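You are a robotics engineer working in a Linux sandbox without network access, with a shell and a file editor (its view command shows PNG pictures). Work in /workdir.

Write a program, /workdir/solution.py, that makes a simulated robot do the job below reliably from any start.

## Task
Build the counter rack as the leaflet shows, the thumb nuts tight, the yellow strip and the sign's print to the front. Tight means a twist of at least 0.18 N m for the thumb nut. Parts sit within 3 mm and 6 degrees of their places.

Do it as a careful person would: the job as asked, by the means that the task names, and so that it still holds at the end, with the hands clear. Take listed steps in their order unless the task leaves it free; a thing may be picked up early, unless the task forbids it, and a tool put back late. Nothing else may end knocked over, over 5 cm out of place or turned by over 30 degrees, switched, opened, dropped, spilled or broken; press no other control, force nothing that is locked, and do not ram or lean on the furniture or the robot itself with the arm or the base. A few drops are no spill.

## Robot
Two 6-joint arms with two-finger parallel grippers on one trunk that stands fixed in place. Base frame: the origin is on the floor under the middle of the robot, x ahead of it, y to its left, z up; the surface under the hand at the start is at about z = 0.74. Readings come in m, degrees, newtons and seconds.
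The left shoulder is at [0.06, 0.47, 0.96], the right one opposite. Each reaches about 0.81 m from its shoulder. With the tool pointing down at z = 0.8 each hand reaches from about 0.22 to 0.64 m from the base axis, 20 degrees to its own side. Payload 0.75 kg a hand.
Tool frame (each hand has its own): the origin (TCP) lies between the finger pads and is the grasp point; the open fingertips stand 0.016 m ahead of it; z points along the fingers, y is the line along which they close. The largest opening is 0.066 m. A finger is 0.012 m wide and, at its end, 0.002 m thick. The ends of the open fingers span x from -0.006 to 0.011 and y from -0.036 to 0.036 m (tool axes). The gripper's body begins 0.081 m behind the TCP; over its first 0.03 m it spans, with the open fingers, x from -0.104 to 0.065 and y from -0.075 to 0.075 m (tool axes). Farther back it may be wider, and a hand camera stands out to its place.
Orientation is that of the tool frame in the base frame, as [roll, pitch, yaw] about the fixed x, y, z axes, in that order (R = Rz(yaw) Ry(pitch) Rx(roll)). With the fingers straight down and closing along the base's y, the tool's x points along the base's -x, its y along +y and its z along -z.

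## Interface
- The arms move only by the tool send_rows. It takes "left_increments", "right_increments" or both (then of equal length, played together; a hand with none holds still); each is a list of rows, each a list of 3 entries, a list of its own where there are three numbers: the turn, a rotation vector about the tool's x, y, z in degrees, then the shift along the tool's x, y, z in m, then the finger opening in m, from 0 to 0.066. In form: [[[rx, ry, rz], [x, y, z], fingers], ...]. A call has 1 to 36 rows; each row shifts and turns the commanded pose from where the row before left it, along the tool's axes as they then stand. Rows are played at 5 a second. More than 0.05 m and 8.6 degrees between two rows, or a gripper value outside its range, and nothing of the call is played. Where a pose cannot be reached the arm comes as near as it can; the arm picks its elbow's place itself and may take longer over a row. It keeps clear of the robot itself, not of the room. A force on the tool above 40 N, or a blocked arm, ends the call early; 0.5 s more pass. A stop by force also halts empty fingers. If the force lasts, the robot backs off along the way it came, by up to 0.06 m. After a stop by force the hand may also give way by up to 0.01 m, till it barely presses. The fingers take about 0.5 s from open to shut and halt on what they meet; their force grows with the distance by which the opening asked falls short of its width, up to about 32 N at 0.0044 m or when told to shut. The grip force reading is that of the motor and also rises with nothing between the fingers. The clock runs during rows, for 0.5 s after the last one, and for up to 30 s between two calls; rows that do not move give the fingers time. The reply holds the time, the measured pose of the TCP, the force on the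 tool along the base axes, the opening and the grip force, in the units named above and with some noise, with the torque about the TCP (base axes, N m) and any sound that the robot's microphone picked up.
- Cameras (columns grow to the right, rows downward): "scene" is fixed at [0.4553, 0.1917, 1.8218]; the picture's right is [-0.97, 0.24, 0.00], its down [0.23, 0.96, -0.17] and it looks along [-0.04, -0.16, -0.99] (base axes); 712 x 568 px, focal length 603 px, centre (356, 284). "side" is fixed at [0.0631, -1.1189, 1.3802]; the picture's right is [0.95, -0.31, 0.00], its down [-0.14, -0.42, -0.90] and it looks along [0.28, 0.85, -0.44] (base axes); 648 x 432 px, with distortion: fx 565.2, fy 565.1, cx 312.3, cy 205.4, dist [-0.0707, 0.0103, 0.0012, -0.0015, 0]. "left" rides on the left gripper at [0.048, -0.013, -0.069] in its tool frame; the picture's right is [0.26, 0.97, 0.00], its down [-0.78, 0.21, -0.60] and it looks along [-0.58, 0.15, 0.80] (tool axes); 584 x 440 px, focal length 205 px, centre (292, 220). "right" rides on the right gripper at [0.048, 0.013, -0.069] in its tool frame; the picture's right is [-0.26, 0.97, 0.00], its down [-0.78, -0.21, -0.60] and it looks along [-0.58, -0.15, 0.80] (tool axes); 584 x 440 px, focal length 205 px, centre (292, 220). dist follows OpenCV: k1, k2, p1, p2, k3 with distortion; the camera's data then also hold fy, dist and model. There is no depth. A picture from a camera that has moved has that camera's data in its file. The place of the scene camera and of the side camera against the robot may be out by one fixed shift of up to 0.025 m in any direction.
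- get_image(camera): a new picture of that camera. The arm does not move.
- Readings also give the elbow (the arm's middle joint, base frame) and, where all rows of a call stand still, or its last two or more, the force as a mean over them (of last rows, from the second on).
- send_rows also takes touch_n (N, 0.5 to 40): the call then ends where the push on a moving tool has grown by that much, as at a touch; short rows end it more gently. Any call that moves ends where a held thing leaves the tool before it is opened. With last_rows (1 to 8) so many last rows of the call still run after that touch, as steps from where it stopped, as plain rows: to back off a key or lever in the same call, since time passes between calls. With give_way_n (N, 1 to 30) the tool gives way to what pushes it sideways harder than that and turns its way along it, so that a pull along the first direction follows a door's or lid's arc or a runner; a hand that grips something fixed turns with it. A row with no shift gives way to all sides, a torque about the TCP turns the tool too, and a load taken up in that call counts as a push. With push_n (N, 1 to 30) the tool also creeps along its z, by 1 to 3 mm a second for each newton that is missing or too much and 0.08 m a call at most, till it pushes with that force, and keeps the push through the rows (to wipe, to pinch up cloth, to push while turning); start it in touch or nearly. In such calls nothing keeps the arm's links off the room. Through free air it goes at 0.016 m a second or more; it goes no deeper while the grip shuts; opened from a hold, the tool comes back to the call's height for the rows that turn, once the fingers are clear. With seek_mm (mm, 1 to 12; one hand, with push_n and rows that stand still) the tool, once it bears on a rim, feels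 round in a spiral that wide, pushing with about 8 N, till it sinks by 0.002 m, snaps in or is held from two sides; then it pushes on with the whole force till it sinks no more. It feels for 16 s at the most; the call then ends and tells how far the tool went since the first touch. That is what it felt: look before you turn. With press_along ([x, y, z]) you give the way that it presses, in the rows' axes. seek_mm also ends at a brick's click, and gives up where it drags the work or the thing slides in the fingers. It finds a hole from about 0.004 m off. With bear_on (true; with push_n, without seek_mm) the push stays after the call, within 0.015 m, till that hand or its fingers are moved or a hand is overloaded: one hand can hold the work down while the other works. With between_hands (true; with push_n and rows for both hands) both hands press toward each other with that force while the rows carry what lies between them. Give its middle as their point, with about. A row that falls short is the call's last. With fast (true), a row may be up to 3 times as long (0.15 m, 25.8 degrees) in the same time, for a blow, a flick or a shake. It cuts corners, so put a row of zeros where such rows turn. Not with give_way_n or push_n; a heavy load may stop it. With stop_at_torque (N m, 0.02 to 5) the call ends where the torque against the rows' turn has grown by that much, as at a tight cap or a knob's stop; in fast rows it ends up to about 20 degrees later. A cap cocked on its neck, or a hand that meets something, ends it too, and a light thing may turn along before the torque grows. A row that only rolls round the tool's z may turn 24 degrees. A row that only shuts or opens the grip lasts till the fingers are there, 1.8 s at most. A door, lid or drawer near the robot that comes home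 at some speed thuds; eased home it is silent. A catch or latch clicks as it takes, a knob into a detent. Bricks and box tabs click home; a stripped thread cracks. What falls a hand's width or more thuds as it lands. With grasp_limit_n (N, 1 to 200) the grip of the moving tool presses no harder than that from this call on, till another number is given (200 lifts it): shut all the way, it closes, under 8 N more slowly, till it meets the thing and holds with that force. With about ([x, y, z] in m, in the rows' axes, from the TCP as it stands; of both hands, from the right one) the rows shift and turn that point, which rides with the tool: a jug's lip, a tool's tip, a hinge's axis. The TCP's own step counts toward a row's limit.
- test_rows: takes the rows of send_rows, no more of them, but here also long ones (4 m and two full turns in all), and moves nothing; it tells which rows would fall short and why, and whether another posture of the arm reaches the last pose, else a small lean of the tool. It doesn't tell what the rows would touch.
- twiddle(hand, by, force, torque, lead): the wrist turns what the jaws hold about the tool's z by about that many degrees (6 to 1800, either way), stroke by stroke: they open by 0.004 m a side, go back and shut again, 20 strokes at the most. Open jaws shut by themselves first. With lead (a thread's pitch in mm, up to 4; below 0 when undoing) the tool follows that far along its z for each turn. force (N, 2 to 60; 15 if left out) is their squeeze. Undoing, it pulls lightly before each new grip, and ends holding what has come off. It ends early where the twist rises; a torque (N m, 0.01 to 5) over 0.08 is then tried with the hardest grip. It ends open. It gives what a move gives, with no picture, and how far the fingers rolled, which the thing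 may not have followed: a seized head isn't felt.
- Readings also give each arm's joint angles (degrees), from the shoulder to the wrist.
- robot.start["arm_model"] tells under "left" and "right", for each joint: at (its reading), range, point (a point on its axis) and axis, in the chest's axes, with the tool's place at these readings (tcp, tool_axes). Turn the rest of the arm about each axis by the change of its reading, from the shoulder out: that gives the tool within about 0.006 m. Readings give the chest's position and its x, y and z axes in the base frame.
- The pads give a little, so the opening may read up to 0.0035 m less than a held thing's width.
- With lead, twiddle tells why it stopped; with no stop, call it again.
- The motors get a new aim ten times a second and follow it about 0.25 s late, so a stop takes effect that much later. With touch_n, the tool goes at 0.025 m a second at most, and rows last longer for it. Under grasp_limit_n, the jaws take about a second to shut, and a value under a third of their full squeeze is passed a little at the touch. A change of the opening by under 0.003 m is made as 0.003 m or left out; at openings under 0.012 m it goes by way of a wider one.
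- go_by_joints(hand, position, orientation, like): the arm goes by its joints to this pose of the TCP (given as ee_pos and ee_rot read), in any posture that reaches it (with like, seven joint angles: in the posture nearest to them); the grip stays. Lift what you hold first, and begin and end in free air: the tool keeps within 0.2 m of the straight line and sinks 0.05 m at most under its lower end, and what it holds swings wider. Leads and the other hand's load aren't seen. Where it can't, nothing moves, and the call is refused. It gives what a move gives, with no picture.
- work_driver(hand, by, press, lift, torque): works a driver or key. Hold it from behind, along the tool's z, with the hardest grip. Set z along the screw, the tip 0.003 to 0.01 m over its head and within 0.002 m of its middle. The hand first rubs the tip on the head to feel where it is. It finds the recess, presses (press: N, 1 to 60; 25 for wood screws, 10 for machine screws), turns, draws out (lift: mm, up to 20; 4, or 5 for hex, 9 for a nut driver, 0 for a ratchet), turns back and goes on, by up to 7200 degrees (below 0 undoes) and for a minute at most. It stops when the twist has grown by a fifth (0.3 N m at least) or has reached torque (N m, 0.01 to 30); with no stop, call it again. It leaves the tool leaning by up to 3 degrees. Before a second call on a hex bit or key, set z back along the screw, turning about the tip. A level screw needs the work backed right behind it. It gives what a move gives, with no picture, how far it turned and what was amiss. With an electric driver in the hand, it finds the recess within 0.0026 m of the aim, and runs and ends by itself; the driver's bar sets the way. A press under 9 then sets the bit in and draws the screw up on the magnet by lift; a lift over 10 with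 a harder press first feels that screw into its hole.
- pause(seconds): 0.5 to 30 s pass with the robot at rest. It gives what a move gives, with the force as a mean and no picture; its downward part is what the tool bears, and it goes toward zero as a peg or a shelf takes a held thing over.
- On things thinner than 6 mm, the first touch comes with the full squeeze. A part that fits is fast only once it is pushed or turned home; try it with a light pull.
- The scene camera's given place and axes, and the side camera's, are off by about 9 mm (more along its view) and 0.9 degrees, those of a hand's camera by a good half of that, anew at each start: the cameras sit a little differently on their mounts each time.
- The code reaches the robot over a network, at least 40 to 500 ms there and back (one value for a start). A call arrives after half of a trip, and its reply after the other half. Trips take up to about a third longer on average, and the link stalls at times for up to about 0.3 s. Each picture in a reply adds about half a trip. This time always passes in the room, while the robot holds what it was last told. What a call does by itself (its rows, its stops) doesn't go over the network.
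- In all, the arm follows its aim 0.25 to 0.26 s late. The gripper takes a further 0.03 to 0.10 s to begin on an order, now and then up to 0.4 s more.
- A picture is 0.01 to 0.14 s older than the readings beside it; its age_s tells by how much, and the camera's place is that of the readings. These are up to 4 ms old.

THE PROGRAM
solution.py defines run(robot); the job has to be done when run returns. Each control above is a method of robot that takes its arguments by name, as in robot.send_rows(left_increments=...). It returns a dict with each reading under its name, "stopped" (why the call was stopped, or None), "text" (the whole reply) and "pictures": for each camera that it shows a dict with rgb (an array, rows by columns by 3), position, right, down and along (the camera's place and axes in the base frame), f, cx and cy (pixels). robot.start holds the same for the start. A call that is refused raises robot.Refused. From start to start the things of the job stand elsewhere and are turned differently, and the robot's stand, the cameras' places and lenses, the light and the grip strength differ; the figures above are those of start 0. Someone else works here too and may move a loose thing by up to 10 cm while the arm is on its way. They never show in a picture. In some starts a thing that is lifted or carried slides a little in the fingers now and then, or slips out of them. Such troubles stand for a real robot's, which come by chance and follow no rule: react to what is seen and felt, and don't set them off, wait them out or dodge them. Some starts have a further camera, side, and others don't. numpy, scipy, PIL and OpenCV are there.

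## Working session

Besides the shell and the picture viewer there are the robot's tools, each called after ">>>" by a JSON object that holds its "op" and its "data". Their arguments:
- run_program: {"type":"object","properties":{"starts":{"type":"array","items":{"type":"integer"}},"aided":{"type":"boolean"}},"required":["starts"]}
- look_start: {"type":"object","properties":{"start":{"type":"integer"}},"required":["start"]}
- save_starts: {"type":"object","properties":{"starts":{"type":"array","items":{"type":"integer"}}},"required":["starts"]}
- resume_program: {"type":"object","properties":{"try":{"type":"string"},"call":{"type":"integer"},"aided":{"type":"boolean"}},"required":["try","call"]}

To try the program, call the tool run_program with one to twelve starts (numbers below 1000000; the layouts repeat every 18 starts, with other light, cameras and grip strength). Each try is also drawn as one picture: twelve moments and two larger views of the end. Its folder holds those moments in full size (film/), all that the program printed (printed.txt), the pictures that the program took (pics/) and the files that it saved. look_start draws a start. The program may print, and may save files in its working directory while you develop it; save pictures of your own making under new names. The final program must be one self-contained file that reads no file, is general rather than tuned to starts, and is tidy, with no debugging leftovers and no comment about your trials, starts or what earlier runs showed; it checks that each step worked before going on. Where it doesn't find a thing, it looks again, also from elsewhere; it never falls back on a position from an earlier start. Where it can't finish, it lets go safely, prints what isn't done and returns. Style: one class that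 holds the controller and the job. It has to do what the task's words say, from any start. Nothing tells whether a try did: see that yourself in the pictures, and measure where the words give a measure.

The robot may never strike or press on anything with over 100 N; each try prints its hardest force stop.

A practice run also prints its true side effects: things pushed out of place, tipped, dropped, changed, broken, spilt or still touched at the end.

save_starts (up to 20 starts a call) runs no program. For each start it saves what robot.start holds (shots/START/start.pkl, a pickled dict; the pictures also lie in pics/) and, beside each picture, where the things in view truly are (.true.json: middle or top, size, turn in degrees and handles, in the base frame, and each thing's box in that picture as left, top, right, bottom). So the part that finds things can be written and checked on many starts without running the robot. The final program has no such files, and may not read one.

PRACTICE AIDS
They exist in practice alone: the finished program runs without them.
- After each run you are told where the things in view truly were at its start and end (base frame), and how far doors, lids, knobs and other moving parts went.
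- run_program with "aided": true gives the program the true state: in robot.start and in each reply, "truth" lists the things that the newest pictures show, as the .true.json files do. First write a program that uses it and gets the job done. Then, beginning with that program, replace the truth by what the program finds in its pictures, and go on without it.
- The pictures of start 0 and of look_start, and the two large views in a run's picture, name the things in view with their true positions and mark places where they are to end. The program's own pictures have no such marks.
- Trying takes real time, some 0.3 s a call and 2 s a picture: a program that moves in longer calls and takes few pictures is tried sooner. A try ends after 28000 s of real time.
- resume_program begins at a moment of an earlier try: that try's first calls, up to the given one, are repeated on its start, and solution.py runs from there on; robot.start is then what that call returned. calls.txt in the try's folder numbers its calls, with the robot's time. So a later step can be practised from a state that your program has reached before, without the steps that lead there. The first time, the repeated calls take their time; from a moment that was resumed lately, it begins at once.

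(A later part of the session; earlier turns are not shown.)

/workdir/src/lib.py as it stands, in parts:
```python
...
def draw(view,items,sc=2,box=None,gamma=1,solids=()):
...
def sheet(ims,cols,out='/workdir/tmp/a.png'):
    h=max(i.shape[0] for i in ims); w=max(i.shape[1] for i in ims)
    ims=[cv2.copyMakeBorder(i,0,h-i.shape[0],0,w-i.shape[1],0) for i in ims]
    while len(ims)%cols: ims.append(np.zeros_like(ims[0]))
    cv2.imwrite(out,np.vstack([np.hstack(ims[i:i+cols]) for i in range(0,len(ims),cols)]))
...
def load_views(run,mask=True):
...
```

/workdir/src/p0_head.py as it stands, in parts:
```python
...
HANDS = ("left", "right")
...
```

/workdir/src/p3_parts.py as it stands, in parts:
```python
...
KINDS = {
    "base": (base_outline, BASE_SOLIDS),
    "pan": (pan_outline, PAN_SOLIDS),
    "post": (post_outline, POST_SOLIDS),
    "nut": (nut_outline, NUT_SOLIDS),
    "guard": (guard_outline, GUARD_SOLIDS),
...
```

```bash
cd /workdir/src; cat p8_job.py p9_tail.py xa.py xb.py
```

```text
    # ---------------------------------------------------------------- placing the base

    def socket_grips(self, hand, places):
        """The best grips on each socket of the base, with the tool's poses as far as it can follow the places."""
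        for socket in SOCKETS:
            options = []
            for yaw, lean in grid(np.arange(0, 360, 30) * DEG, np.array([0, 12, -12, 24, -24, 36, -36, 48, -48]) * DEG):
                grip = gripping((*socket, SOCKET_GRIP), yaw, lean)
                tools = list(takewhile(lambda tool: reachable(hand, shift(z=0.025) @ tool, REACH - 0.005),
                                       (place @ grip for place in places)))
                if len(tools) > 1 and self.clearances(hand, tools[:1], SOCKET_OPENING, [OTHER[hand]]) > 3 * MM:
                    gaps = self.clearances(hand, tools, SOCKET_OPENING, [self.base, OTHER[hand]])
                    rolls = np.abs(np.diff([backward(hand, tool)[5] for tool in tools[:1] + tools]))
                    count = int(np.cumprod((gaps > 0.006) & (rolls < 1)).sum())
                    merit = 30 * min(gaps[:max(count, 1)].min(), 0.02) - abs(lean)
                    options.append(SimpleNamespace(socket=socket, grip=grip, tools=tools[:count], merit=merit))
            yield from sorted(options, key=lambda option: -len(option.tools) - 4 * option.merit)[:8]

    def choose_sockets(self, places):
        """How many of the places the base can be taken through, and by which grips: with both hands, else with one."""
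        grips, best = {hand: list(self.socket_grips(hand, places)) for hand in HANDS}, (1, 0, {})
        for left, right in product(*grips.values()):
            if left.socket[0] != right.socket[0] and min(len(left.tools), len(right.tools)) >= best[0]:
                apart = [a[1, 3] > b[1, 3] + 0.05 and distances(
                    np.vstack([apply(a, BODY_POINTS), forearm_points("left", a)]), arm_solids("right", b)).min() > 0.02
                    for a, b in zip(left.tools, right.tools)]
                merit = left.merit + right.merit + 0.3 * (left.socket[1] != right.socket[1])
                best = max(best, (int(np.cumprod(apart).sum()), merit, {"left": left, "right": right}),
                           key=lambda option: option[:2])
        if best[0] < 2:
            best = max([best] + [(min(len(grip.tools), 8), grip.merit, {hand: grip})
                                 for hand in HANDS for grip in grips[hand]], key=lambda option: option[:2])
        return best[0], best[2]

    def slide_base(self, route):
        """Takes the base by its sockets as far along a route as one grip allows; tells whether it could.

        Two hands lift it a little, so that its feet don't catch on the table's edge.
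        """
        places = [level(self.base.place, TABLE)] + [lying_at(state) for state in route]
        count, grips = self.choose_sockets(places)
        if count < 2:
            return False
        paths, lift = {}, shift(z=0.014 if len(grips) > 1 else 0)
        for hand, choice in grips.items():
            self.travel(hand, self.raised(hand, choice.tools[0], choice.tools[0][2, 3] + 0.06), SOCKET_OPENING,
                        other_stays=bool(paths))
            if not self.sight([self.base], self.look(hand), 7, 3).seen:
                raise RuntimeError("the base isn't where it was")
            error = pose((self.base.place @ choice.grip - choice.tools[0])[:3, 3])
            self.close_in(hand, error @ choice.tools[0], 0.022)
            paths[hand] = [self.arms[hand].goal] + [backward(hand, lift @ error @ tool) for tool in choice.tools[:count]]
        self.send({hand: self.rows_still(hand, 2, 0) for hand in grips})
        if min(map(self.opening, grips)) < SOCKET_RADIUS:
            raise RuntimeError("the fingers don't hold the base")
        self.follow(paths, 0.05, rest=2)
        for _ in range(2):
            for hand in grips:
                self.arms[hand].bias += 0.8 * (self.arms[hand].goal - self.joints(hand))
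            self.play({hand: [self.aim_for(hand, self.arms[hand].goal)] for hand in grips}, rest=2)
        for hand in grips:
            self.arms[hand].bias[1:] = 0
        self.follow({hand: self.straight(hand, inverse(lift) @ self.planned(hand)) for hand in grips}, 0.02, rest=2)
        self.shift_parts(self.with_load(self.base), places[count - 1] @ inverse(self.base.place))
        for hand in grips:
            self.arms[hand].bias = np.zeros(6)
            self.relax(hand)
        self.send({hand: self.rows_still(hand, 2, SOCKET_OPENING) for hand in grips})
        for hand in reversed(grips):
            self.rise(hand, 0.05)
            self.park(hand, other_stays=True)
        return True

    def place_base(self):
        """Slides and turns the base until it faces the robot with all its studs in reach."""
        for _ in range(6):
            self.examine(self.base)
            route = base_route(self.base.place, without(self.parts, self.with_load(self.base)), self.table_edge)
            if not route or not self.slide_base(route):
                break
            self.survey()
        self.examine(self.base)
        if abs(wrap(heading(self.base.place[:3, 0]) - FACING)) > 20 * DEG:
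            raise RuntimeError("the base doesn't come to face the front")
        for hand, socket in zip(STUD_HANDS, SOCKETS):
            self.stud_seat(hand, self.base.place @ shift(*socket, SEAT + POST_SHOULDER))

    # ---------------------------------------------------------------- fitting the parts

    def holder(self, kind):
        return next((hand for hand, arm in self.arms.items() if arm.held and arm.held.kind == kind), None)

    def mount(self, part, rack, local):
        """Takes a part to its seat on the rack, lets go of it and checks that it stands there."""
        style, hand = STYLES[part.kind], self.holder(part.kind)
        if hand is None:
            self.examine(part.carrier or part)
            if part is self.sign:
                self.examine(part)
            choice = self.choose_grip(HANDS, part, [rack[0].place @ local], style.entry + 0.012)
            if choice is None:
                raise RuntimeError("there is no grip for the %s" % part.kind)
            self.pick(part, choice)
            hand = choice.hand
        arm = self.arms[hand]
        seat = self.stance(hand, rack[0].place @ local @ style.spins, inverse(arm.hold), style.opening,
                           style.entry + 0.006, [part])[1]
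        if seat is None:
            raise RuntimeError("the %s can't be brought to its place as it is held" % part.kind)
        local = inverse(rack[0].place) @ seat
        self.post_watcher(hand, rack, seat)
        self.insert(hand, rack, local)
        self.let_go(hand)
        part.carrier = self.base
        if self.watched is None:
            self.watcher, self.watched = hand, self.find(rack, self.look(hand), 2, 0.5)
        twist = self.watch(rack, part, spread(part.place, part.place, (0.8, 0.8, 1), (1.5, 1.5, 0.5)))
        if twist is None:
            raise RuntimeError("the %s isn't seen in its place" % part.kind)
        part.place = part.place @ from_twist(twist)
        _, above, tilt = self.miss(part, rack[0].place @ local)
        if above > 3 * MM or tilt > 3.5 * DEG:
            raise RuntimeError("the %s doesn't stand straight in its place" % part.kind)
        part.place, part.fitted = rack[0].place @ local, True

    def loose(self, kind):
        """The parts of a kind that aren't fitted yet: first one that is held, then from left to right."""
        return sorted((part for part in self.of_kind(kind) if not part.fitted),
                      key=lambda part: (all(arm.held is not part for arm in self.arms.values()),
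                                        part.carrier is not self.base, -part.place[1, 3]))

    def fit_guard(self):
        self.mount(self.guard, [self.base], shift(0, PEGS[0][1], SEAT))

    def fit_post(self, socket):
        self.mount(self.loose("post")[0], [self.base], shift(*socket, SEAT))

    def fit_pan(self):
        posts = self.of_kind("post")
        studs = np.array([apply(inverse(self.base.place) @ post.place, (0, 0, POST_TOP)) for post in posts])
        self.mount(self.pan, [self.base] + posts, shift(*studs[:, :2].mean(0), SEAT + POST_SHOULDER))

    def fit_sign(self):
        self.mount(self.sign, [self.pan] + self.of_kind("nut"), shift(0, SLOT_Y, PAN_FLOOR))

    # ---------------------------------------------------------------- the thumb nuts

    def stud_seat(self, hand, hole):
        """The pose of a nut that has just slipped onto the stud in a hole, tilted as little as the hand's reach demands."""
        foot = hole[:3, 3] + (POST_TOP - POST_SHOULDER - STYLES["nut"].entry) * UP
        for tilt in range(0, 10):
            seat = pointing(hand, foot, 0, tilt * DEG) @ turn(0, np.pi)
            if reachable(hand, shift(z=0.012) @ seat @ turn(2, np.pi) @ NUT_GRIP, REACH - 0.003):
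                return seat
        raise RuntimeError("a stud is out of reach")

    def handy(self, hands, nut, place, rack=(), lean=0):
        """Whether one of these hands can take a nut at this place at this lean, even with the rack built."""
        style, gone, limit = STYLES["nut"], [nut] + self.loose("post") * (lean == 0), 0.8 if lean == 0 else 2.2
        self.reserved = list(rack)
        found = any(self.stance(hand, flat_side_up(place) @ ROUND, nut_grip(side * lean), style.opening, 0.045, gone,
                                limit)[1] is not None for hand in hands for side in {1, -1 if lean else 1})
        self.reserved = []
        return found

    def move_nut(self, hands, nut, rack=()):
        """Stands a nut where it is handy for one of these hands, or else takes it a step towards that."""
        spots = [spot for spot in self.free_spots(nut, 0.045) if distances(spot[None], rack)[0] > 0.03]
        for takers, attitude, lean in ((hands, 0, 0), (HANDS, 0, 0), (HANDS, 90, 45), (HANDS, 180, 135)):
            seats = [place for spot in spots for place in resting_poses(spot, NUT_RADIUS, NUT_HEIGHT)
                     if abs(tilt_of(place) - attitude * DEG) < DEG and self.handy(takers, nut, place, rack, lean)]
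            choice = self.choose_grip(HANDS, nut, seats, 0.012)
            if choice:
                self.pick(nut, choice)
                return self.set_down(choice.hand, choice.seat)
        raise RuntimeError("there is no grip for a nut")

    def sort_nuts(self):
        """Stands up the nuts that have fallen over, and takes those away that the rack would overshadow."""
        route = base_route(self.base.place, without(self.parts, [self.base] + self.of_kind("nut")), self.table_edge)
        rack = moved(lying_at(route[-1]) if route else self.base.place,
                     [box((0, 0, 0.08), (HALF_LENGTH + 0.01, HALF_DEPTH + 0.01, 0.08))])
        if self.holder("nut"):
            self.put_aside(self.holder("nut"))
        if len(self.of_kind("nut")) < 4:
            raise RuntimeError("a nut isn't found")
        for nut in self.of_kind("nut"):
            for _ in range(5):
                self.examine_nut(nut)
                if tilt_of(nut.place) < 8 * DEG and self.handy(HANDS, nut, nut.place, rack):
                    break
                self.move_nut(HANDS, nut, rack)

    def fetch_nut(self, hand, seat):
        """Gets an upright nut into a hand from above; rights it or hands it on by way of a free spot if need be."""
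        holder = self.holder("nut")
        if holder == hand and tilt_of(self.arms[hand].hold @ NUT_GRIP) < 8 * DEG:
            return None
        if holder:
            self.put_aside(holder)
        if not self.loose("nut"):
            raise RuntimeError("no nut is found")
        nut = min(self.loose("nut"), key=lambda part: norm(part.place[:3, 3] - SHOULDER[hand]))
        for _ in range(5):
            self.examine_nut(nut)
            choice = self.choose_grip([hand], nut, [seat], 0.01, [(0, NUT_GRIP)])
            if choice and tilt_of(nut.place) < 8 * DEG:
                return self.pick(nut, choice)
            self.move_nut([hand], nut)
        raise RuntimeError("the nut doesn't come to stand upright")

    def put_aside(self, hand):
        """Sets the held part down on a free spot of the table."""
        arm = self.arms[hand]
        spots = self.free_spots(arm.held, 0.03 + norm(arm.held.points[:, :2]).max())
        seats = np.array([pose(spot) @ spin for spot in spots for spin in ROUND[::2]])
        seat = self.stance(hand, seats, inverse(arm.hold), STYLES[arm.held.kind].opening, 0.02, [arm.held])[1]
        if seat is None:
            raise RuntimeError("there is no room to put the %s down" % arm.held.kind)
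        self.set_down(hand, seat)

    def regrip(self, hand, nut):
        """Lets go of the nut on its stud, rolls the wrist back, grips again and presses down lightly."""
        arm = self.arms[hand]
        arm.goal, arm.way = self.joints(hand), np.zeros(6)
        rows = self.rows_along({hand: [self.aim_for(hand, arm.goal)]})[hand] + self.rows_still(hand, 1)
        rows += self.rows_still(hand, 1, STYLES["nut"].opening)
        self.send({hand: rows + self.rows_roll(hand, -STROKE / 2 - arm.goal[5], 23.5 * DEG) + self.rows_still(hand, 1)})
        tool = forward(hand, np.r_[backward(hand, nut.place @ NUT_GRIP)[:5], -STROKE / 2])
        self.settle(hand, tool, PINCH * UP, 1.8 * MM, 1.5 * DEG)
        rows = self.rows_still(hand, 2, 0) + self.rows_along({hand: [self.pressing_aim(hand, -4 * UP)]})[hand]
        self.send({hand: rows + self.rows_still(hand, 1)})
        self.check_grip(hand, nut)

    def twist(self, hand):
        return self.reading[hand + "_wrist_torque"] @ -self.tool(hand)[:3, 2]

    def draw_tight(self, hand):
        """Turns the gripped nut on in small steps; tells whether the twist has reached its due.

        Fingers that begin to slide show as a twist that rises no more, which will do if it is high enough.
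        """
        twists = [0.0]
        for step in range(26):
            angle = (5 if twists[-1] > TIGHT else 8) * DEG
            self.send({hand: self.rows_roll(hand, angle, 4.1 * DEG) + self.rows_still(hand, 1)})
            twists.append(self.twist(hand))
            if np.mean(twists[-2:]) > TIGHT + 0.08 or (step > 8 and np.mean(twists[-6:]) > TIGHT):
                return True
            if step > 8 and max(twists[-3:]) < TIGHT / 2:
                break
        return False

    def tighten(self, hand, nut):
        """Runs the nut down its stud stroke by stroke and tightens it."""
        floor = self.pan.place[2, 3] + PAN_FLOOR
        for _ in range(15):
            self.regrip(hand, nut)
            free = self.send({hand: self.rows_roll(hand, STROKE, 12 * DEG)}, stop_at_torque=0.1)
            nut.place = shift(z=-min(PITCH * STROKE / (2 * np.pi), nut.place[2, 3] - floor)) @ nut.place
            if not free:
                self.regrip(hand, nut)
                if self.draw_tight(hand):
                    return
        self.forget(nut)
        raise RuntimeError("the nut turns without drawing tight")

    def look_past(self, hand, top):
        """A view of a stud's top from above, with the held nut drawn back as far as that takes."""
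        arm = self.arms[hand]
        for back in np.arange(0, 0.04, 0.003):
            tool = top @ inverse(arm.hold) @ shift(-back)
            tool = self.raised(hand, tool, tool[2, 3] + 0.058)
            if not hidden(top[None, :3, 3], apply(tool, LENS), moved(tool @ arm.hold, NUT_SOLIDS), 0.007)[0]:
                break
        self.travel(hand, tool)
        return self.look(hand)

    def dip(self, hand, top, depths):
        """Lowers the held nut onto a stud's top and beyond; gives the pose at which it comes to rest."""
        arm = self.arms[hand]
        over = shift(z=0.005) @ top @ inverse(arm.hold)
        self.move(hand, over, 0.05)
        self.settle(hand, over, arm.hold[:3, 3], across=0.5 * MM)
        self.lower(hand, 0.005 + np.array(depths), 0.003)
        return self.tool(hand) @ arm.hold

    def slip_on(self, hand, top):
        """Slips the held nut over a stud; gives where the stud's top is.

        A first touch with the nut's rim tells the level at which the nut would only lie on the stud.
        """
        arm, view = self.arms[hand], self.look_past(hand, top)
        self.check_hold(hand, view)
        found = self.sight([self.pan], view, 4, 1)
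        if not found.seen:
            raise RuntimeError("the top pan isn't where it was")
        top = pose(find_stud(view, apply(found.change, top[:3, 3])), top[:3, :3])
        rim = 0.007 * arm.hold[1, :3]
        touch = apply(self.dip(hand, top @ pose(rim), (0.005, 0.009)), -rim)
        if abs(touch[2] - top[2, 3]) > 0.005:
            raise RuntimeError("the nut doesn't meet the stud")
        top[2, 3] = touch[2]
        for aside in SEARCH[:1] + SEARCH:
            self.move(hand, shift(z=0.008) @ self.tool(hand), 0.05)
            top[:3, 3] = find_stud(self.look_past(hand, top), top[:3, 3])
            if 2.2 * MM < top[2, 3] - self.dip(hand, shift(*aside) @ top, [0.007])[2, 3] < 6 * MM:
                return top
        raise RuntimeError("the nut doesn't slip onto the stud")

    def start_nut(self, hand, seat):
        """Puts a nut on a stud and leaves the open fingers round it."""
        arm, entry = self.arms[hand], shift(z=STYLES["nut"].entry)
        self.fetch_nut(hand, seat)
        nut = arm.held
        seat = self.stance(hand, seat @ ROUND, inverse(arm.hold), STYLES["nut"].opening, 0.008, [nut])[1]
        if seat is None:
            raise RuntimeError("the nut can't be brought to its stud as it is held")
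        self.make_room(hand, seat[:3, 3])
        seat = inverse(entry) @ self.slip_on(hand, entry @ seat)
        self.let_go(hand, 0)
        nut.place, nut.carrier = shift(*(NUT_HEAD * (UP - seat[:3, 2]))) @ seat, self.base
        self.move(hand, nut.place @ NUT_GRIP, 0.03)
        view = self.look(hand)
        if not any(self.find([nut], view, 1.5, 0, guess).seen for guess in (level(seat), seat)):
            self.forget(nut)
            raise RuntimeError("the nut doesn't stay on the stud")
        return nut

    def fit_nut(self, hand, socket):
        """Puts a nut on a stud, unless one sits there from before, and screws it down."""
        seat = self.stud_seat(hand, self.pan.place @ shift(*socket))
        nut = next((part for part in self.loose("nut") if part is not self.arms[hand].held
                    and norm((part.place - seat)[:2, 3]) < 0.008 and part.place[2, 3] > self.pan.place[2, 3]), None)
        if nut is None:
            nut = self.start_nut(hand, seat)
        else:
            seat = self.stance(hand, seat @ ROUND, NUT_GRIP, STYLES["nut"].opening, 0.008, [nut])[1]
            if seat is None:
                raise RuntimeError("the nut can't be turned on its stud")
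            nut.place = pose(nut.place[:3, 3], seat[:3, :3])
            self.reach_for(hand, nut, NUT_GRIP)
            nut.carrier = self.base
        self.tighten(hand, nut)
        self.relax(hand)
        self.set_grip(hand, STYLES["nut"].opening)
        self.rise(hand, 0.05)
        nut.place, nut.fitted = self.pan.place @ shift(*socket, PAN_FLOOR), True

    # ---------------------------------------------------------------- the job

    def recover(self):
        """Draws both hands up from whatever they are at, and looks at the table anew."""
        for hand, arm in self.arms.items():
            self.relax(hand)
            if arm.held is None and self.tool(hand)[2, 3] < 0.95:
                self.set_grip(hand, min(OPEN, self.opening(hand) + 0.012) if self.opening(hand) > 0.002 else 0)
            if self.tool(hand)[2, 3] < 1:
                self.rise(hand, 0.05)
        if self.scene_fix is not None:
            self.survey()

    def attempt(self, name, step):
        """Does a step, with a fresh look at the table after each fault; tells whether it worked."""
        for tries in range(5):
            try:
                if tries:
                    self.recover()
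                step()
                return True
            except (RuntimeError, self.robot.Refused) as fault:
                print("%s: %s" % (name, fault))
        return False

    def steps(self):
        return ([("finding the parts", self.get_bearings), ("sorting the nuts", self.sort_nuts),
                 ("the base", self.place_base), ("the guard", self.fit_guard)]
                + [("post %d" % (k + 1), partial(self.fit_post, socket)) for k, socket in enumerate(SOCKETS)]
                + [("the top pan", self.fit_pan)]
                + [("nut %d" % (k + 1), partial(self.fit_nut, *stud)) for k, stud in enumerate(zip(STUD_HANDS, SOCKETS))]
                + [("the sign", self.fit_sign)])

    def withdraw(self):
        for hand, arm in self.arms.items():
            if arm.held:
                self.put_aside(hand)
            self.park(hand)

    def build(self):
        undone = list(dropwhile(lambda step: self.attempt(*step), self.steps()))
        self.attempt("clearing the hands", self.withdraw)
        print("Not done: " + ", ".join(name for name, _ in undone) if undone else "The rack is built.")


def run(robot):
    RackBuilder(robot).build()
def experiment(s): s.build()
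def experiment(s):
    s.restore('/workdir/runs/025_start14/ck_thetoppan.pkl')
    s.only=['nut 1','nut 2','nut 3','nut 4','the sign','clearing the hands']; s.build()
```

```bash
cd /workdir/src; cat lib.py; cat ../tmp/ed.py; ls ../runs | tail -14; ls ../runs/029_start29 | head -20; df -h /workdir | tail -1
```

```text
import glob,pickle,json,time,sys
for _f in sorted(glob.glob('/workdir/src/p[0-4]*_*.py')): exec(open(_f).read())
np.set_printoptions(precision=4, suppress=True, linewidth=170)
def read_pose(r,h): return pose(r[h+'_ee_pos'],Rotation.from_euler('xyz',r[h+'_ee_rot'],degrees=True).as_matrix())
def tw(M): t=to_twist(M); return np.r_[t[:3]*1e3,t[3:]/DEG].round(2)
def draw(view,items,sc=2,box=None,gamma=1,solids=()):
    im=(255*(view.rgb[...,::-1]/255.)**gamma).astype(np.uint8)
    im=cv2.resize(im,None,fx=sc,fy=sc,interpolation=cv2.INTER_CUBIC)
    for k,(outline,place) in enumerate(items):
        s,px,n=edges_in(view,outline,place,solids); ok=in_sight(view,px)
        col=[(0,255,0),(255,0,255),(0,255,255),(255,255,0)][k%4]
        for u in px[ok]: cv2.circle(im,tuple((((u+.5)*sc-.5)*16).round().astype(int)),14,col,-1,cv2.LINE_AA,4)
    if box is not None: im=im[max(0,int(box[1]*sc)):int(box[3]*sc),max(0,int(box[0]*sc)):int(box[2]*sc)]
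    return im
import os
if os.path.exists('/workdir/tmp/a.png'): os.remove('/workdir/tmp/a.png')
def sheet(ims,cols,out='/workdir/tmp/a.png'):
    h=max(i.shape[0] for i in ims); w=max(i.shape[1] for i in ims)
    ims=[cv2.copyMakeBorder(i,0,h-i.shape[0],0,w-i.shape[1],0) for i in ims]
    while len(ims)%cols: ims.append(np.zeros_like(ims[0]))
    cv2.imwrite(out,np.vstack([np.hstack(ims[i:i+cols]) for i in range(0,len(ims),cols)]))
def shape_fit(obs,make,par,free,widths=(4,3,3,2,2,1.5,1.5,1.5),prior=0.004):
    """obs: list of dict(view,key,extra); poses: shared by key -> (place,basis). make(par,extra)->outline"""
    obs,poses=obs; par=dict(par); keys=list(poses); st={k:np.zeros(poses[k][1].shape[1]) for k in keys}
    off={};n=len(free)
    for k in keys: off[k]=n; n+=len(st[k])
    p0=dict(par)
    for w in widths:
        H=np.eye(n); g=np.zeros(n); H[:len(free),:len(free)]/=prior**2; g[:len(free)]=[(p0[f]-par[f])/prior**2 for f in free]
        for k in keys: g[off[k]:off[k]+len(st[k])]=-st[k]
        stats=[]
        for o in obs:
            v=o['view']; place,B=poses[o['key']]; cur=place@from_twist(B@st[o['key']]); eye=apply(inverse(cur),v.camera[:3,3])
            S,vis=make(par,o.get('extra'),eye)
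            s,px,nn=edges_in(v,lambda e:S,cur); ok=in_sight(v,px)&vis
            if not ok.any(): stats.append((0,0)); continue
            d,stg=find_edges(v,px[ok],nn[ok],s[ok,9:],w); J=[]
            f=lambda M,S_:((project(v,apply(M,S_[ok,:3]))-px[ok])*nn[ok]).sum(1)
            for fr in free:
                p2=dict(par); p2[fr]+=1e-6; J.append(f(cur,make(p2,o.get('extra'),eye)[0])/1e-6)
            for c in B.T: J.append(f(cur@from_twist(c*1e-4),S)/1e-4)
            J=np.array(J).T; ns=max(.35,w/4); W=np.clip(stg/.06,0,1)**2/(ns*(1+(d/ns)**2))**2
            ix=np.r_[np.arange(len(free)),off[o['key']]+np.arange(B.shape[1])].astype(int)
            H[np.ix_(ix,ix)]+=J.T@(J*W[:,None]); g[ix]+=J.T@(W*d); stats.append((int(ok.sum()),int(((abs(d)<.8)&(stg>.025)).sum())))
        x=np.linalg.solve(H,g)
        for i,fr in enumerate(free): par[fr]+=x[i]
        for k in keys: st[k]+=x[off[k]:off[k]+len(st[k])]
    sd=np.sqrt(np.diag(np.linalg.inv(H)))
    print(' '.join('%s=%.2f(%.2f)'%(f,par[f]*1e3,sd[i]*1e3) for i,f in enumerate(free)))
    return par,{k:poses[k][0]@from_twist(poses[k][1]@st[k]) for k in keys},stats
def trace(run,hand,a,b):
    C=pickle.load(open(f'/workdir/runs/{run}/calls.pkl','rb')); cmd=None; out=[]
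    for n,name,kw,r in C:
        if name=='go_by_joints' and kw['hand']==hand: cmd=pose(kw['position'],Rotation.from_euler('xyz',kw['orientation'],degrees=True).as_matrix())
        if name=='send_rows' and hand+'_increments' in kw and cmd is not None:
            for w,t,g in kw[hand+'_increments']: cmd=cmd@from_twist(np.r_[t,np.array(w)*DEG])
        if name!='get_image' and a<=n<=b: out.append((n,backward(hand,cmd)/DEG,backward(hand,read_pose(r,hand))/DEG,r))
    return out
def load_views(run,mask=True):
    V=pickle.load(open(f'/workdir/runs/{run}/views.pkl','rb'))
    G=[n for n,name,kw,r in pickle.load(open(f'/workdir/runs/{run}/calls.pkl','rb')) if name=='get_image']
    files=sorted((f for f in glob.glob(f'/workdir/runs/{run}/pics/*.png') if '/000_' not in f),key=lambda f:int(f.split('/')[-1].split('_')[0]))
    files=dict(zip(G,files[len(files)-len(G):])); out=[]
    for d in V:
        f=files[d['n']]
        assert d['hand'] in f,(d['hand'],f)
        rgb=cv2.imread(f)[...,::-1]
        v=make_view(dict(rgb=rgb,f=d['focal'],cx=d['centre'][0]+.5,cy=d['centre'][1]+.5),d['camera'])
        v.__dict__.update({k:d[k] for k in d if k not in('camera','focal','centre')}); v.file=f
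        if mask: mask_fingers(v,v.tool,v.opening)
        out.append(v)
    return out
NAMES={'rack base':'base','top pan':'pan','rack post':'post','thumb nut':'nut','wire guard':'guard','price sign':'sign'}
def layout(n):
    T={}
    for f in glob.glob(f'/workdir/shots/{n}/pics/*.true.json'):
        for t in json.load(open(f))['things']: T[(t['name'],tuple(t['centre']))]=t
    P=[]
    for t in T.values():
        k=NAMES.get(t['name'])
        if k: P.append(make_part(k,shift(t['centre'][0],t['centre'][1],t['centre'][2]-t['size'][2]/2 if k in('post','nut','guard','sign') else TABLE)@turn(2,t.get('yaw',0)*DEG)))
    of=lambda k:[p for p in P if p.kind==k]
    Q=sorted(of('post'),key=lambda p:-p.place[1,3]); c=np.mean([p.place[:3,3] for p in Q],0)
    P.append(make_part('post board',shift(c[0],c[1],TABLE)@turn(2,heading(Q[-1].place[:3,3]-Q[0].place[:3,3]))@shift(y=-.045)))
    P.append(make_part('sign board',of('guard')[0].place@shift(0,.025,-.01)))
    x0=round((c[0]-.045-.038)/.05)*.05+.038; edge=x0-.208
    P.append(make_part('leaflet',shift(edge+.42,c[1]+.285,TABLE)@turn(2,-np.pi/2)))
    return P,edge
import os
def sub(f,a,b,n=1):
    f=os.path.join('/workdir/src',f); s=open(f).read(); assert a in s,(f,a); open(f,'w').write(s.replace(a,b,n))
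def between(f,a,b,new):
    f=os.path.join('/workdir/src',f); s=open(f).read(); i=s.index(a); j=s.index(b,i) if b else len(s); open(f,'w').write(s[:i]+new+s[j:])
027_start14
028_start14
029_start19
029_start20
029_start21
029_start23
029_start26
029_start27
029_start29
029_start30
029_start31
029_start33
029_start35
029_start36
calls.pkl
calls.txt
ck_clearingthehands.pkl
ck_findingtheparts.pkl
ck_sortingthenuts.pkl
ck_thebase.pkl
ck_theguard.pkl
film
film.png
log.txt
pics
printed.txt
solution.py
v000_base.jpg
v043_nut.jpg
v048_nut.jpg
v050_nut.jpg
v061_nut.jpg
v068_nut.jpg
v070_nut.jpg
/dev/vda        252G  4.1G   78G   6% /
```

```bash
cd /workdir/runs/029_start29; sed -n '/===== the guard/,$p' log.txt | cut -c1-200 | head -70
```

```text
[125] ===== the guard t 312.9 cpu 66
[127]   fit left signboard+ 148 0.58 strain 1.7 [-1.  -4.7 -3.2 -0.4  0.1 -0. ] sd [0.1 0.2 0.2]
[127]   fit left signboard+ 78 0.39 strain 1.6 [ 0.9  4.7 -3.1  0.3 -0.1 -0. ] sd [0.2 0.2 0.2]
[127] PICK guard left cost 0.1 lean 0 0 [-12.  42.  75.  -0.  64.  74.] [-60.  44.  69.   0.  67.  30.] to [0.323  0.0167 0.7557]
[129]   fit left guard 68 0.71 strain 1.4 [-3.6 -0.5 -1.4 -0.  -0.   0.4] sd [0.5 0.2 0.8]
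[131] settle left True 1 [-0.6  0.8  0.3] -> [ 0.1  0.6 -1. ] [-0.1  0.1  0.2]
[135]   fit left guard 50 0.74 strain 2.6 [ 5.4 -2.9  2.2 -3.5 -2.   0.2] sd [0.2 0.6 1.2]
[135]   held [-5.   0.9 -3.   3.4 -2.2 -0.2] open 0.005 [([0.57, 0.359, 0.82], -85.0, 0, [0.791, 0.849])]
[137]   fit right base 265 0.74 strain 0.7 [-0.5  1.5 -0.8  0.4  0.3  0.4] sd [0.2 0.5 0.3]
[137] WATCHER True [-0.2266 -0.0233  0.2141] 48
[139]   fit left guard 47 0.7 strain 2.3 [ 2.  -1.8  0.  -2.  -1.1  1.7] sd [0.2 0.6 0.9]
[139]   fit left base 129 0.94 strain 0.8 [0.1 1.5 0.4 0.2 0.1 0.3] sd [0.1 0.2 0.4]
[140]   fit right base 254 0.8 strain 0.9 [-0.3  0.  -0.3 -0.1  0.   0.2] sd [0.2 0.4 0.3]
[140]   fit right guard 51 0.38 strain 3.0 [-2.  -0.3 -1.7  0.2  0.1 -0.1] sd [0.3 0.7 0.4]
[140]   fit right guard 49 0.36 strain 1.4 [-2.7 -2.4 -1.2 -0.  -0.  -0.2] sd [0.3 1.1 0.5]
[143] settle left True 2 [ 0.1 -1.3  3. ] -> [-0.4  0.2 -0.8] [ 0.3 -0.  -0.4]
[144]   fit left guard 37 0.55 strain 1.7 [ 1.9 -2.4 -0.1 -2.3 -0.4  0.7] sd [0.3 0.7 0.9]
[144]   fit left base 115 0.94 strain 0.8 [ 0.  -0.1 -0.1  0.2 -0.  -0.1] sd [0.2 0.2 0.3]
[145]   fit right base 196 0.72 strain 0.9 [-0.  -0.4 -0.1 -0.2 -0.  -0.1] sd [0.2 0.5 0.3]
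[145]   fit right guard 58 0.53 strain 2.0 [-0.1  0.8 -0.4 -0.3 -1.   0.4] sd [0.3 0.7 0.5]
[145]   fit right guard 65 0.59 strain 1.4 [-0.6  1.4 -2.  -0.1 -0.2  0. ] sd [0.2 0.9 0.5]
[145] miss guard [ 1.5 -1.5 25.  -2.8 -1.1  0.8] TRUE (array([ -1.2, -66. ,  65. ]), 'tilt', 6, 'yaw', -3, [0.775, 0.835])
[149] settle left True 3 [-2.6 -2.3 -2.2] -> [-0.2  0.4  0.7] [-0.2  0.1 -0.1]
[150]   fit left guard 40 0.57 strain 0.5 [ 0.3 -0.  -0.1 -0.1 -0.1 -0.4] sd [0.4 0.8 0.9]
[150]   fit left base 123 0.93 strain 0.4 [-0.2  0.2 -0.3 -0.1 -0.   0.1] sd [0.2 0.2 0.4]
[151]   fit right base 204 0.75 strain 0.6 [ 0.3  0.5  0.1 -0.   0.   0.1] sd [0.2 0.5 0.3]
[151]   fit right guard 48 0.45 strain 1.3 [-0.8  0.2 -0.5  0.6  0.4 -0.1] sd [0.3 0.7 0.6]
[151]   fit right guard 61 0.58 strain 1.9 [-2.   2.6 -2.2  0.3  0.5 -0.3] sd [0.2 0.8 0.6]
[151] miss guard [-2.   2.5 24.5  0.2  0.2 -0.9] TRUE (array([ -2.2, -66. ,  67. ]), 'tilt', 9, 'yaw', -3, [0.776, 0.837])
[153] settle left True 1 [-2.  -0.2  0.4] -> [ 0.1  0.4 -0.7] [0.2 0.2 0.2]
[154]   fit left guard 38 0.47 strain 0.8 [ 0.6 -0.9 -0.1 -0.7 -0.2  0.3] sd [0.5 1.  0.9]
[154]   fit left guard 35 0.44 strain 0.4 [0.1 0.1 0.5 0.5 0.6 0.8] sd [0.6 1.1 2.7]
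[154]   fit left base 120 0.92 strain 0.8 [-0.6  1.1 -0.1 -0.  -0.  -0.1] sd [0.2 0.2 0.4]
[155]   fit right base 191 0.7 strain 0.5 [ 0.1 -0.5  0.  -0.1  0.   0. ] sd [0.2 0.5 0.3]
[155]   fit right guard 63 0.6 strain 2.5 [-1.4  2.6  0.1  1.6  0.8  0.1] sd [0.2 0.7 0.5]
[155]   fit right guard 58 0.55 strain 1.6 [-0.3  0.3 -1.1 -0.9 -1.   0. ] sd [0.3 1.  0.6]
[155] miss guard [-0.6  1.  25.4  0.8  0.8  0.7] TRUE (array([ -1.2, -68. ,  67. ]), 'tilt', 8, 'yaw', -2, [0.777, 0.837])
[158] settle left True 2 [ 1.2  0.5 -1.2] -> [ 0.3 -0.2  0. ] [-0.  -0.1 -0.1]
[159]   fit left guard 41 0.51 strain 1.8 [ 0.9 -2.  -0.5 -1.7 -0.6  0.9] sd [0.2 0.7 0.9]
[159]   fit left guard 36 0.47 strain 0.5 [ 0.8  1.7  1.5  1.8 -0.3  1.1] sd [0.3 0.9 2.8]
[159]   fit left base 119 0.95 strain 0.5 [-0.6  0.6  0.   0.  -0.  -0. ] sd [0.2 0.2 0.4]
[160]   fit right base 191 0.71 strain 0.8 [-0.3  0.4  0.3 -0.1 -0.   0.2] sd [0.2 0.5 0.3]
[160]   fit right guard 47 0.42 strain 1.7 [-1.1  0.6 -0.2 -0.  -0.1  0. ] sd [0.3 0.8 0.6]
[160]   fit right guard 42 0.39 strain 1.2 [ 0.  -0.3  0.6 -0.2  0.6 -0.2] sd [0.3 0.9 0.6]
[160] miss guard [ 0.5 -1.5 25.3 -1.6 -0.7  0.9] TRUE (array([ -1.2, -68. ,  68. ]), 'tilt', 7, 'yaw', -3, [0.779, 0.837])
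[162]   fit left guard 44 0.62 strain 1.1 [ 0.3  1.9  0.2  1.6 -0.6 -0.1] sd [0.5 1.2 0.9]
[162]   fit left base 105 0.97 strain 0.9 [-0.6 -0.  -0.3  0.1 -0.2 -0.2] sd [0.2 0.2 0.4]
[163]   fit right base 200 0.73 strain 0.6 [-0.   0.3 -0.3 -0.1  0.  -0.1] sd [0.2 0.5 0.3]
[163]   fit right guard 32 0.33 strain 1.3 [-0.5 -0.4  0.4 -0.1 -0.5  0. ] sd [0.4 1.1 0.7]
[163]   fit right guard 35 0.35 strain 1.8 [ 0.7  5.3  0.5 -0.  -0.1 -0. ] sd [0.4 1.3 0.8]
[163] miss guard [ 5.5  1.3 19.8  0.3 -2.   0.9] TRUE (array([  0.8, -68. ,  62. ]), 'tilt', 7, 'yaw', -3, [0.769, 0.835])
[165]   fit left guard 41 0.51 strain 1.2 [ 0.6 -1.5 -0.  -1.7 -0.1  0.9] sd [0.3 0.6 0.9]
[165]   fit left guard 37 0.46 strain 0.2 [ 0.5 -0.   0.  -0.3 -0.5  0.4] sd [0.7 1.5 2.8]
[165]   fit left base 122 0.93 strain 0.7 [-0.1  0.4  1.  -0.1  0.1  0.1] sd [0.1 0.2 0.4]
[166]   fit right base 226 0.74 strain 1.2 [0.  0.3 0.2 0.2 0.1 0. ] sd [0.2 0.5 0.3]
[166]   fit right guard 46 0.39 strain 2.5 [-1.4 -0.  -2.   0.  -0.4 -0.1] sd [0.3 0.7 0.5]
[166]   fit right guard 42 0.36 strain 1.0 [-0.6 -1.8 -0.6 -0.1 -0.5 -0.1] sd [0.3 1.  0.6]
[171] settle left True 4 [ 0.9 -4.3  3.1] -> [0.1 0.  0.5] [ 0.2 -0.  -0.1]
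[172]   fit left guard 37 0.47 strain 0.2 [ 0.1  0.3 -0.   0.3  0.1 -0. ] sd [0.3 0.7 0.9]
[172]   fit left guard 37 0.48 strain 0.3 [0.2 0.4 0.8 0.7 0.4 0.2] sd [0.3 0.8 3. ]
[172]   fit left base 123 0.95 strain 0.3 [ 0.1 -0.3 -0.6  0.  -0.  -0. ] sd [0.2 0.2 0.4]
[173]   fit right base 217 0.75 strain 0.7 [ 0.2 -0.4 -0.3  0.  -0.1 -0.1] sd [0.2 0.5 0.3]
[173]   fit right guard 59 0.53 strain 2.5 [-1.8  1.1 -3.4  0.  -0.1 -0.1] sd [0.3 0.7 0.5]
[173]   fit right guard 54 0.49 strain 1.6 [-2.9  1.1 -3.7 -0.4 -0.1 -0.3] sd [0.2 0.8 0.6]
[173] miss guard [-1.7  2.2 24.5  0.7  0.5  0. ] TRUE (array([ -1.2, -67. ,  70. ]), 'tilt', 10, 'yaw', -4, [0.776, 0.844])
[174] settle left True 0 [-0.5 -0.5  0.6] -> [-0.5 -0.5  0.6] [0.1 0.2 0. ]
[175]   fit left guard 45 0.54 strain 0.5 [-0.1 -0.4  0.  -0.6  0.   0.1] sd [0.2 0.8 0.9]
[175]   fit left guard 43 0.52 strain 0.5 [-0.2 -0.5 -1.6 -1.1 -0.1 -0.2] sd [0.3 0.9 2.8]
[175]   fit left base 119 0.98 strain 0.7 [-1.   0.1  0.1  0.1 -0.  -0.1] sd [0.2 0.2 0.4]
[176]   fit right base 206 0.75 strain 0.7 [-0.  -0.5  0.  -0.1 -0.1 -0. ] sd [0.2 0.5 0.3]
```

```bash
cd /workdir/tmp; cat > t40.py <<'E'
exec(open('/workdir/src/lib.py').read())
run=sys.argv[1]; ns=list(map(int,sys.argv[2:]))
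V={v.n:v for v in load_views(run)}
ims=[]
for n in ns:
    v=V[n]; h=[h for h in HANDS if v.hold[h]]
    items=[]
    if h: k,H=v.hold[h[0]]; items=[(KINDS[k][0],v.tools[h[0]]@H)]
    ims.append(draw(v,[],1.3,gamma=.7))
sheet(ims,2)
E
python3 t40.py 029_start29 129 135 144 145
```

```text
(no output)
```

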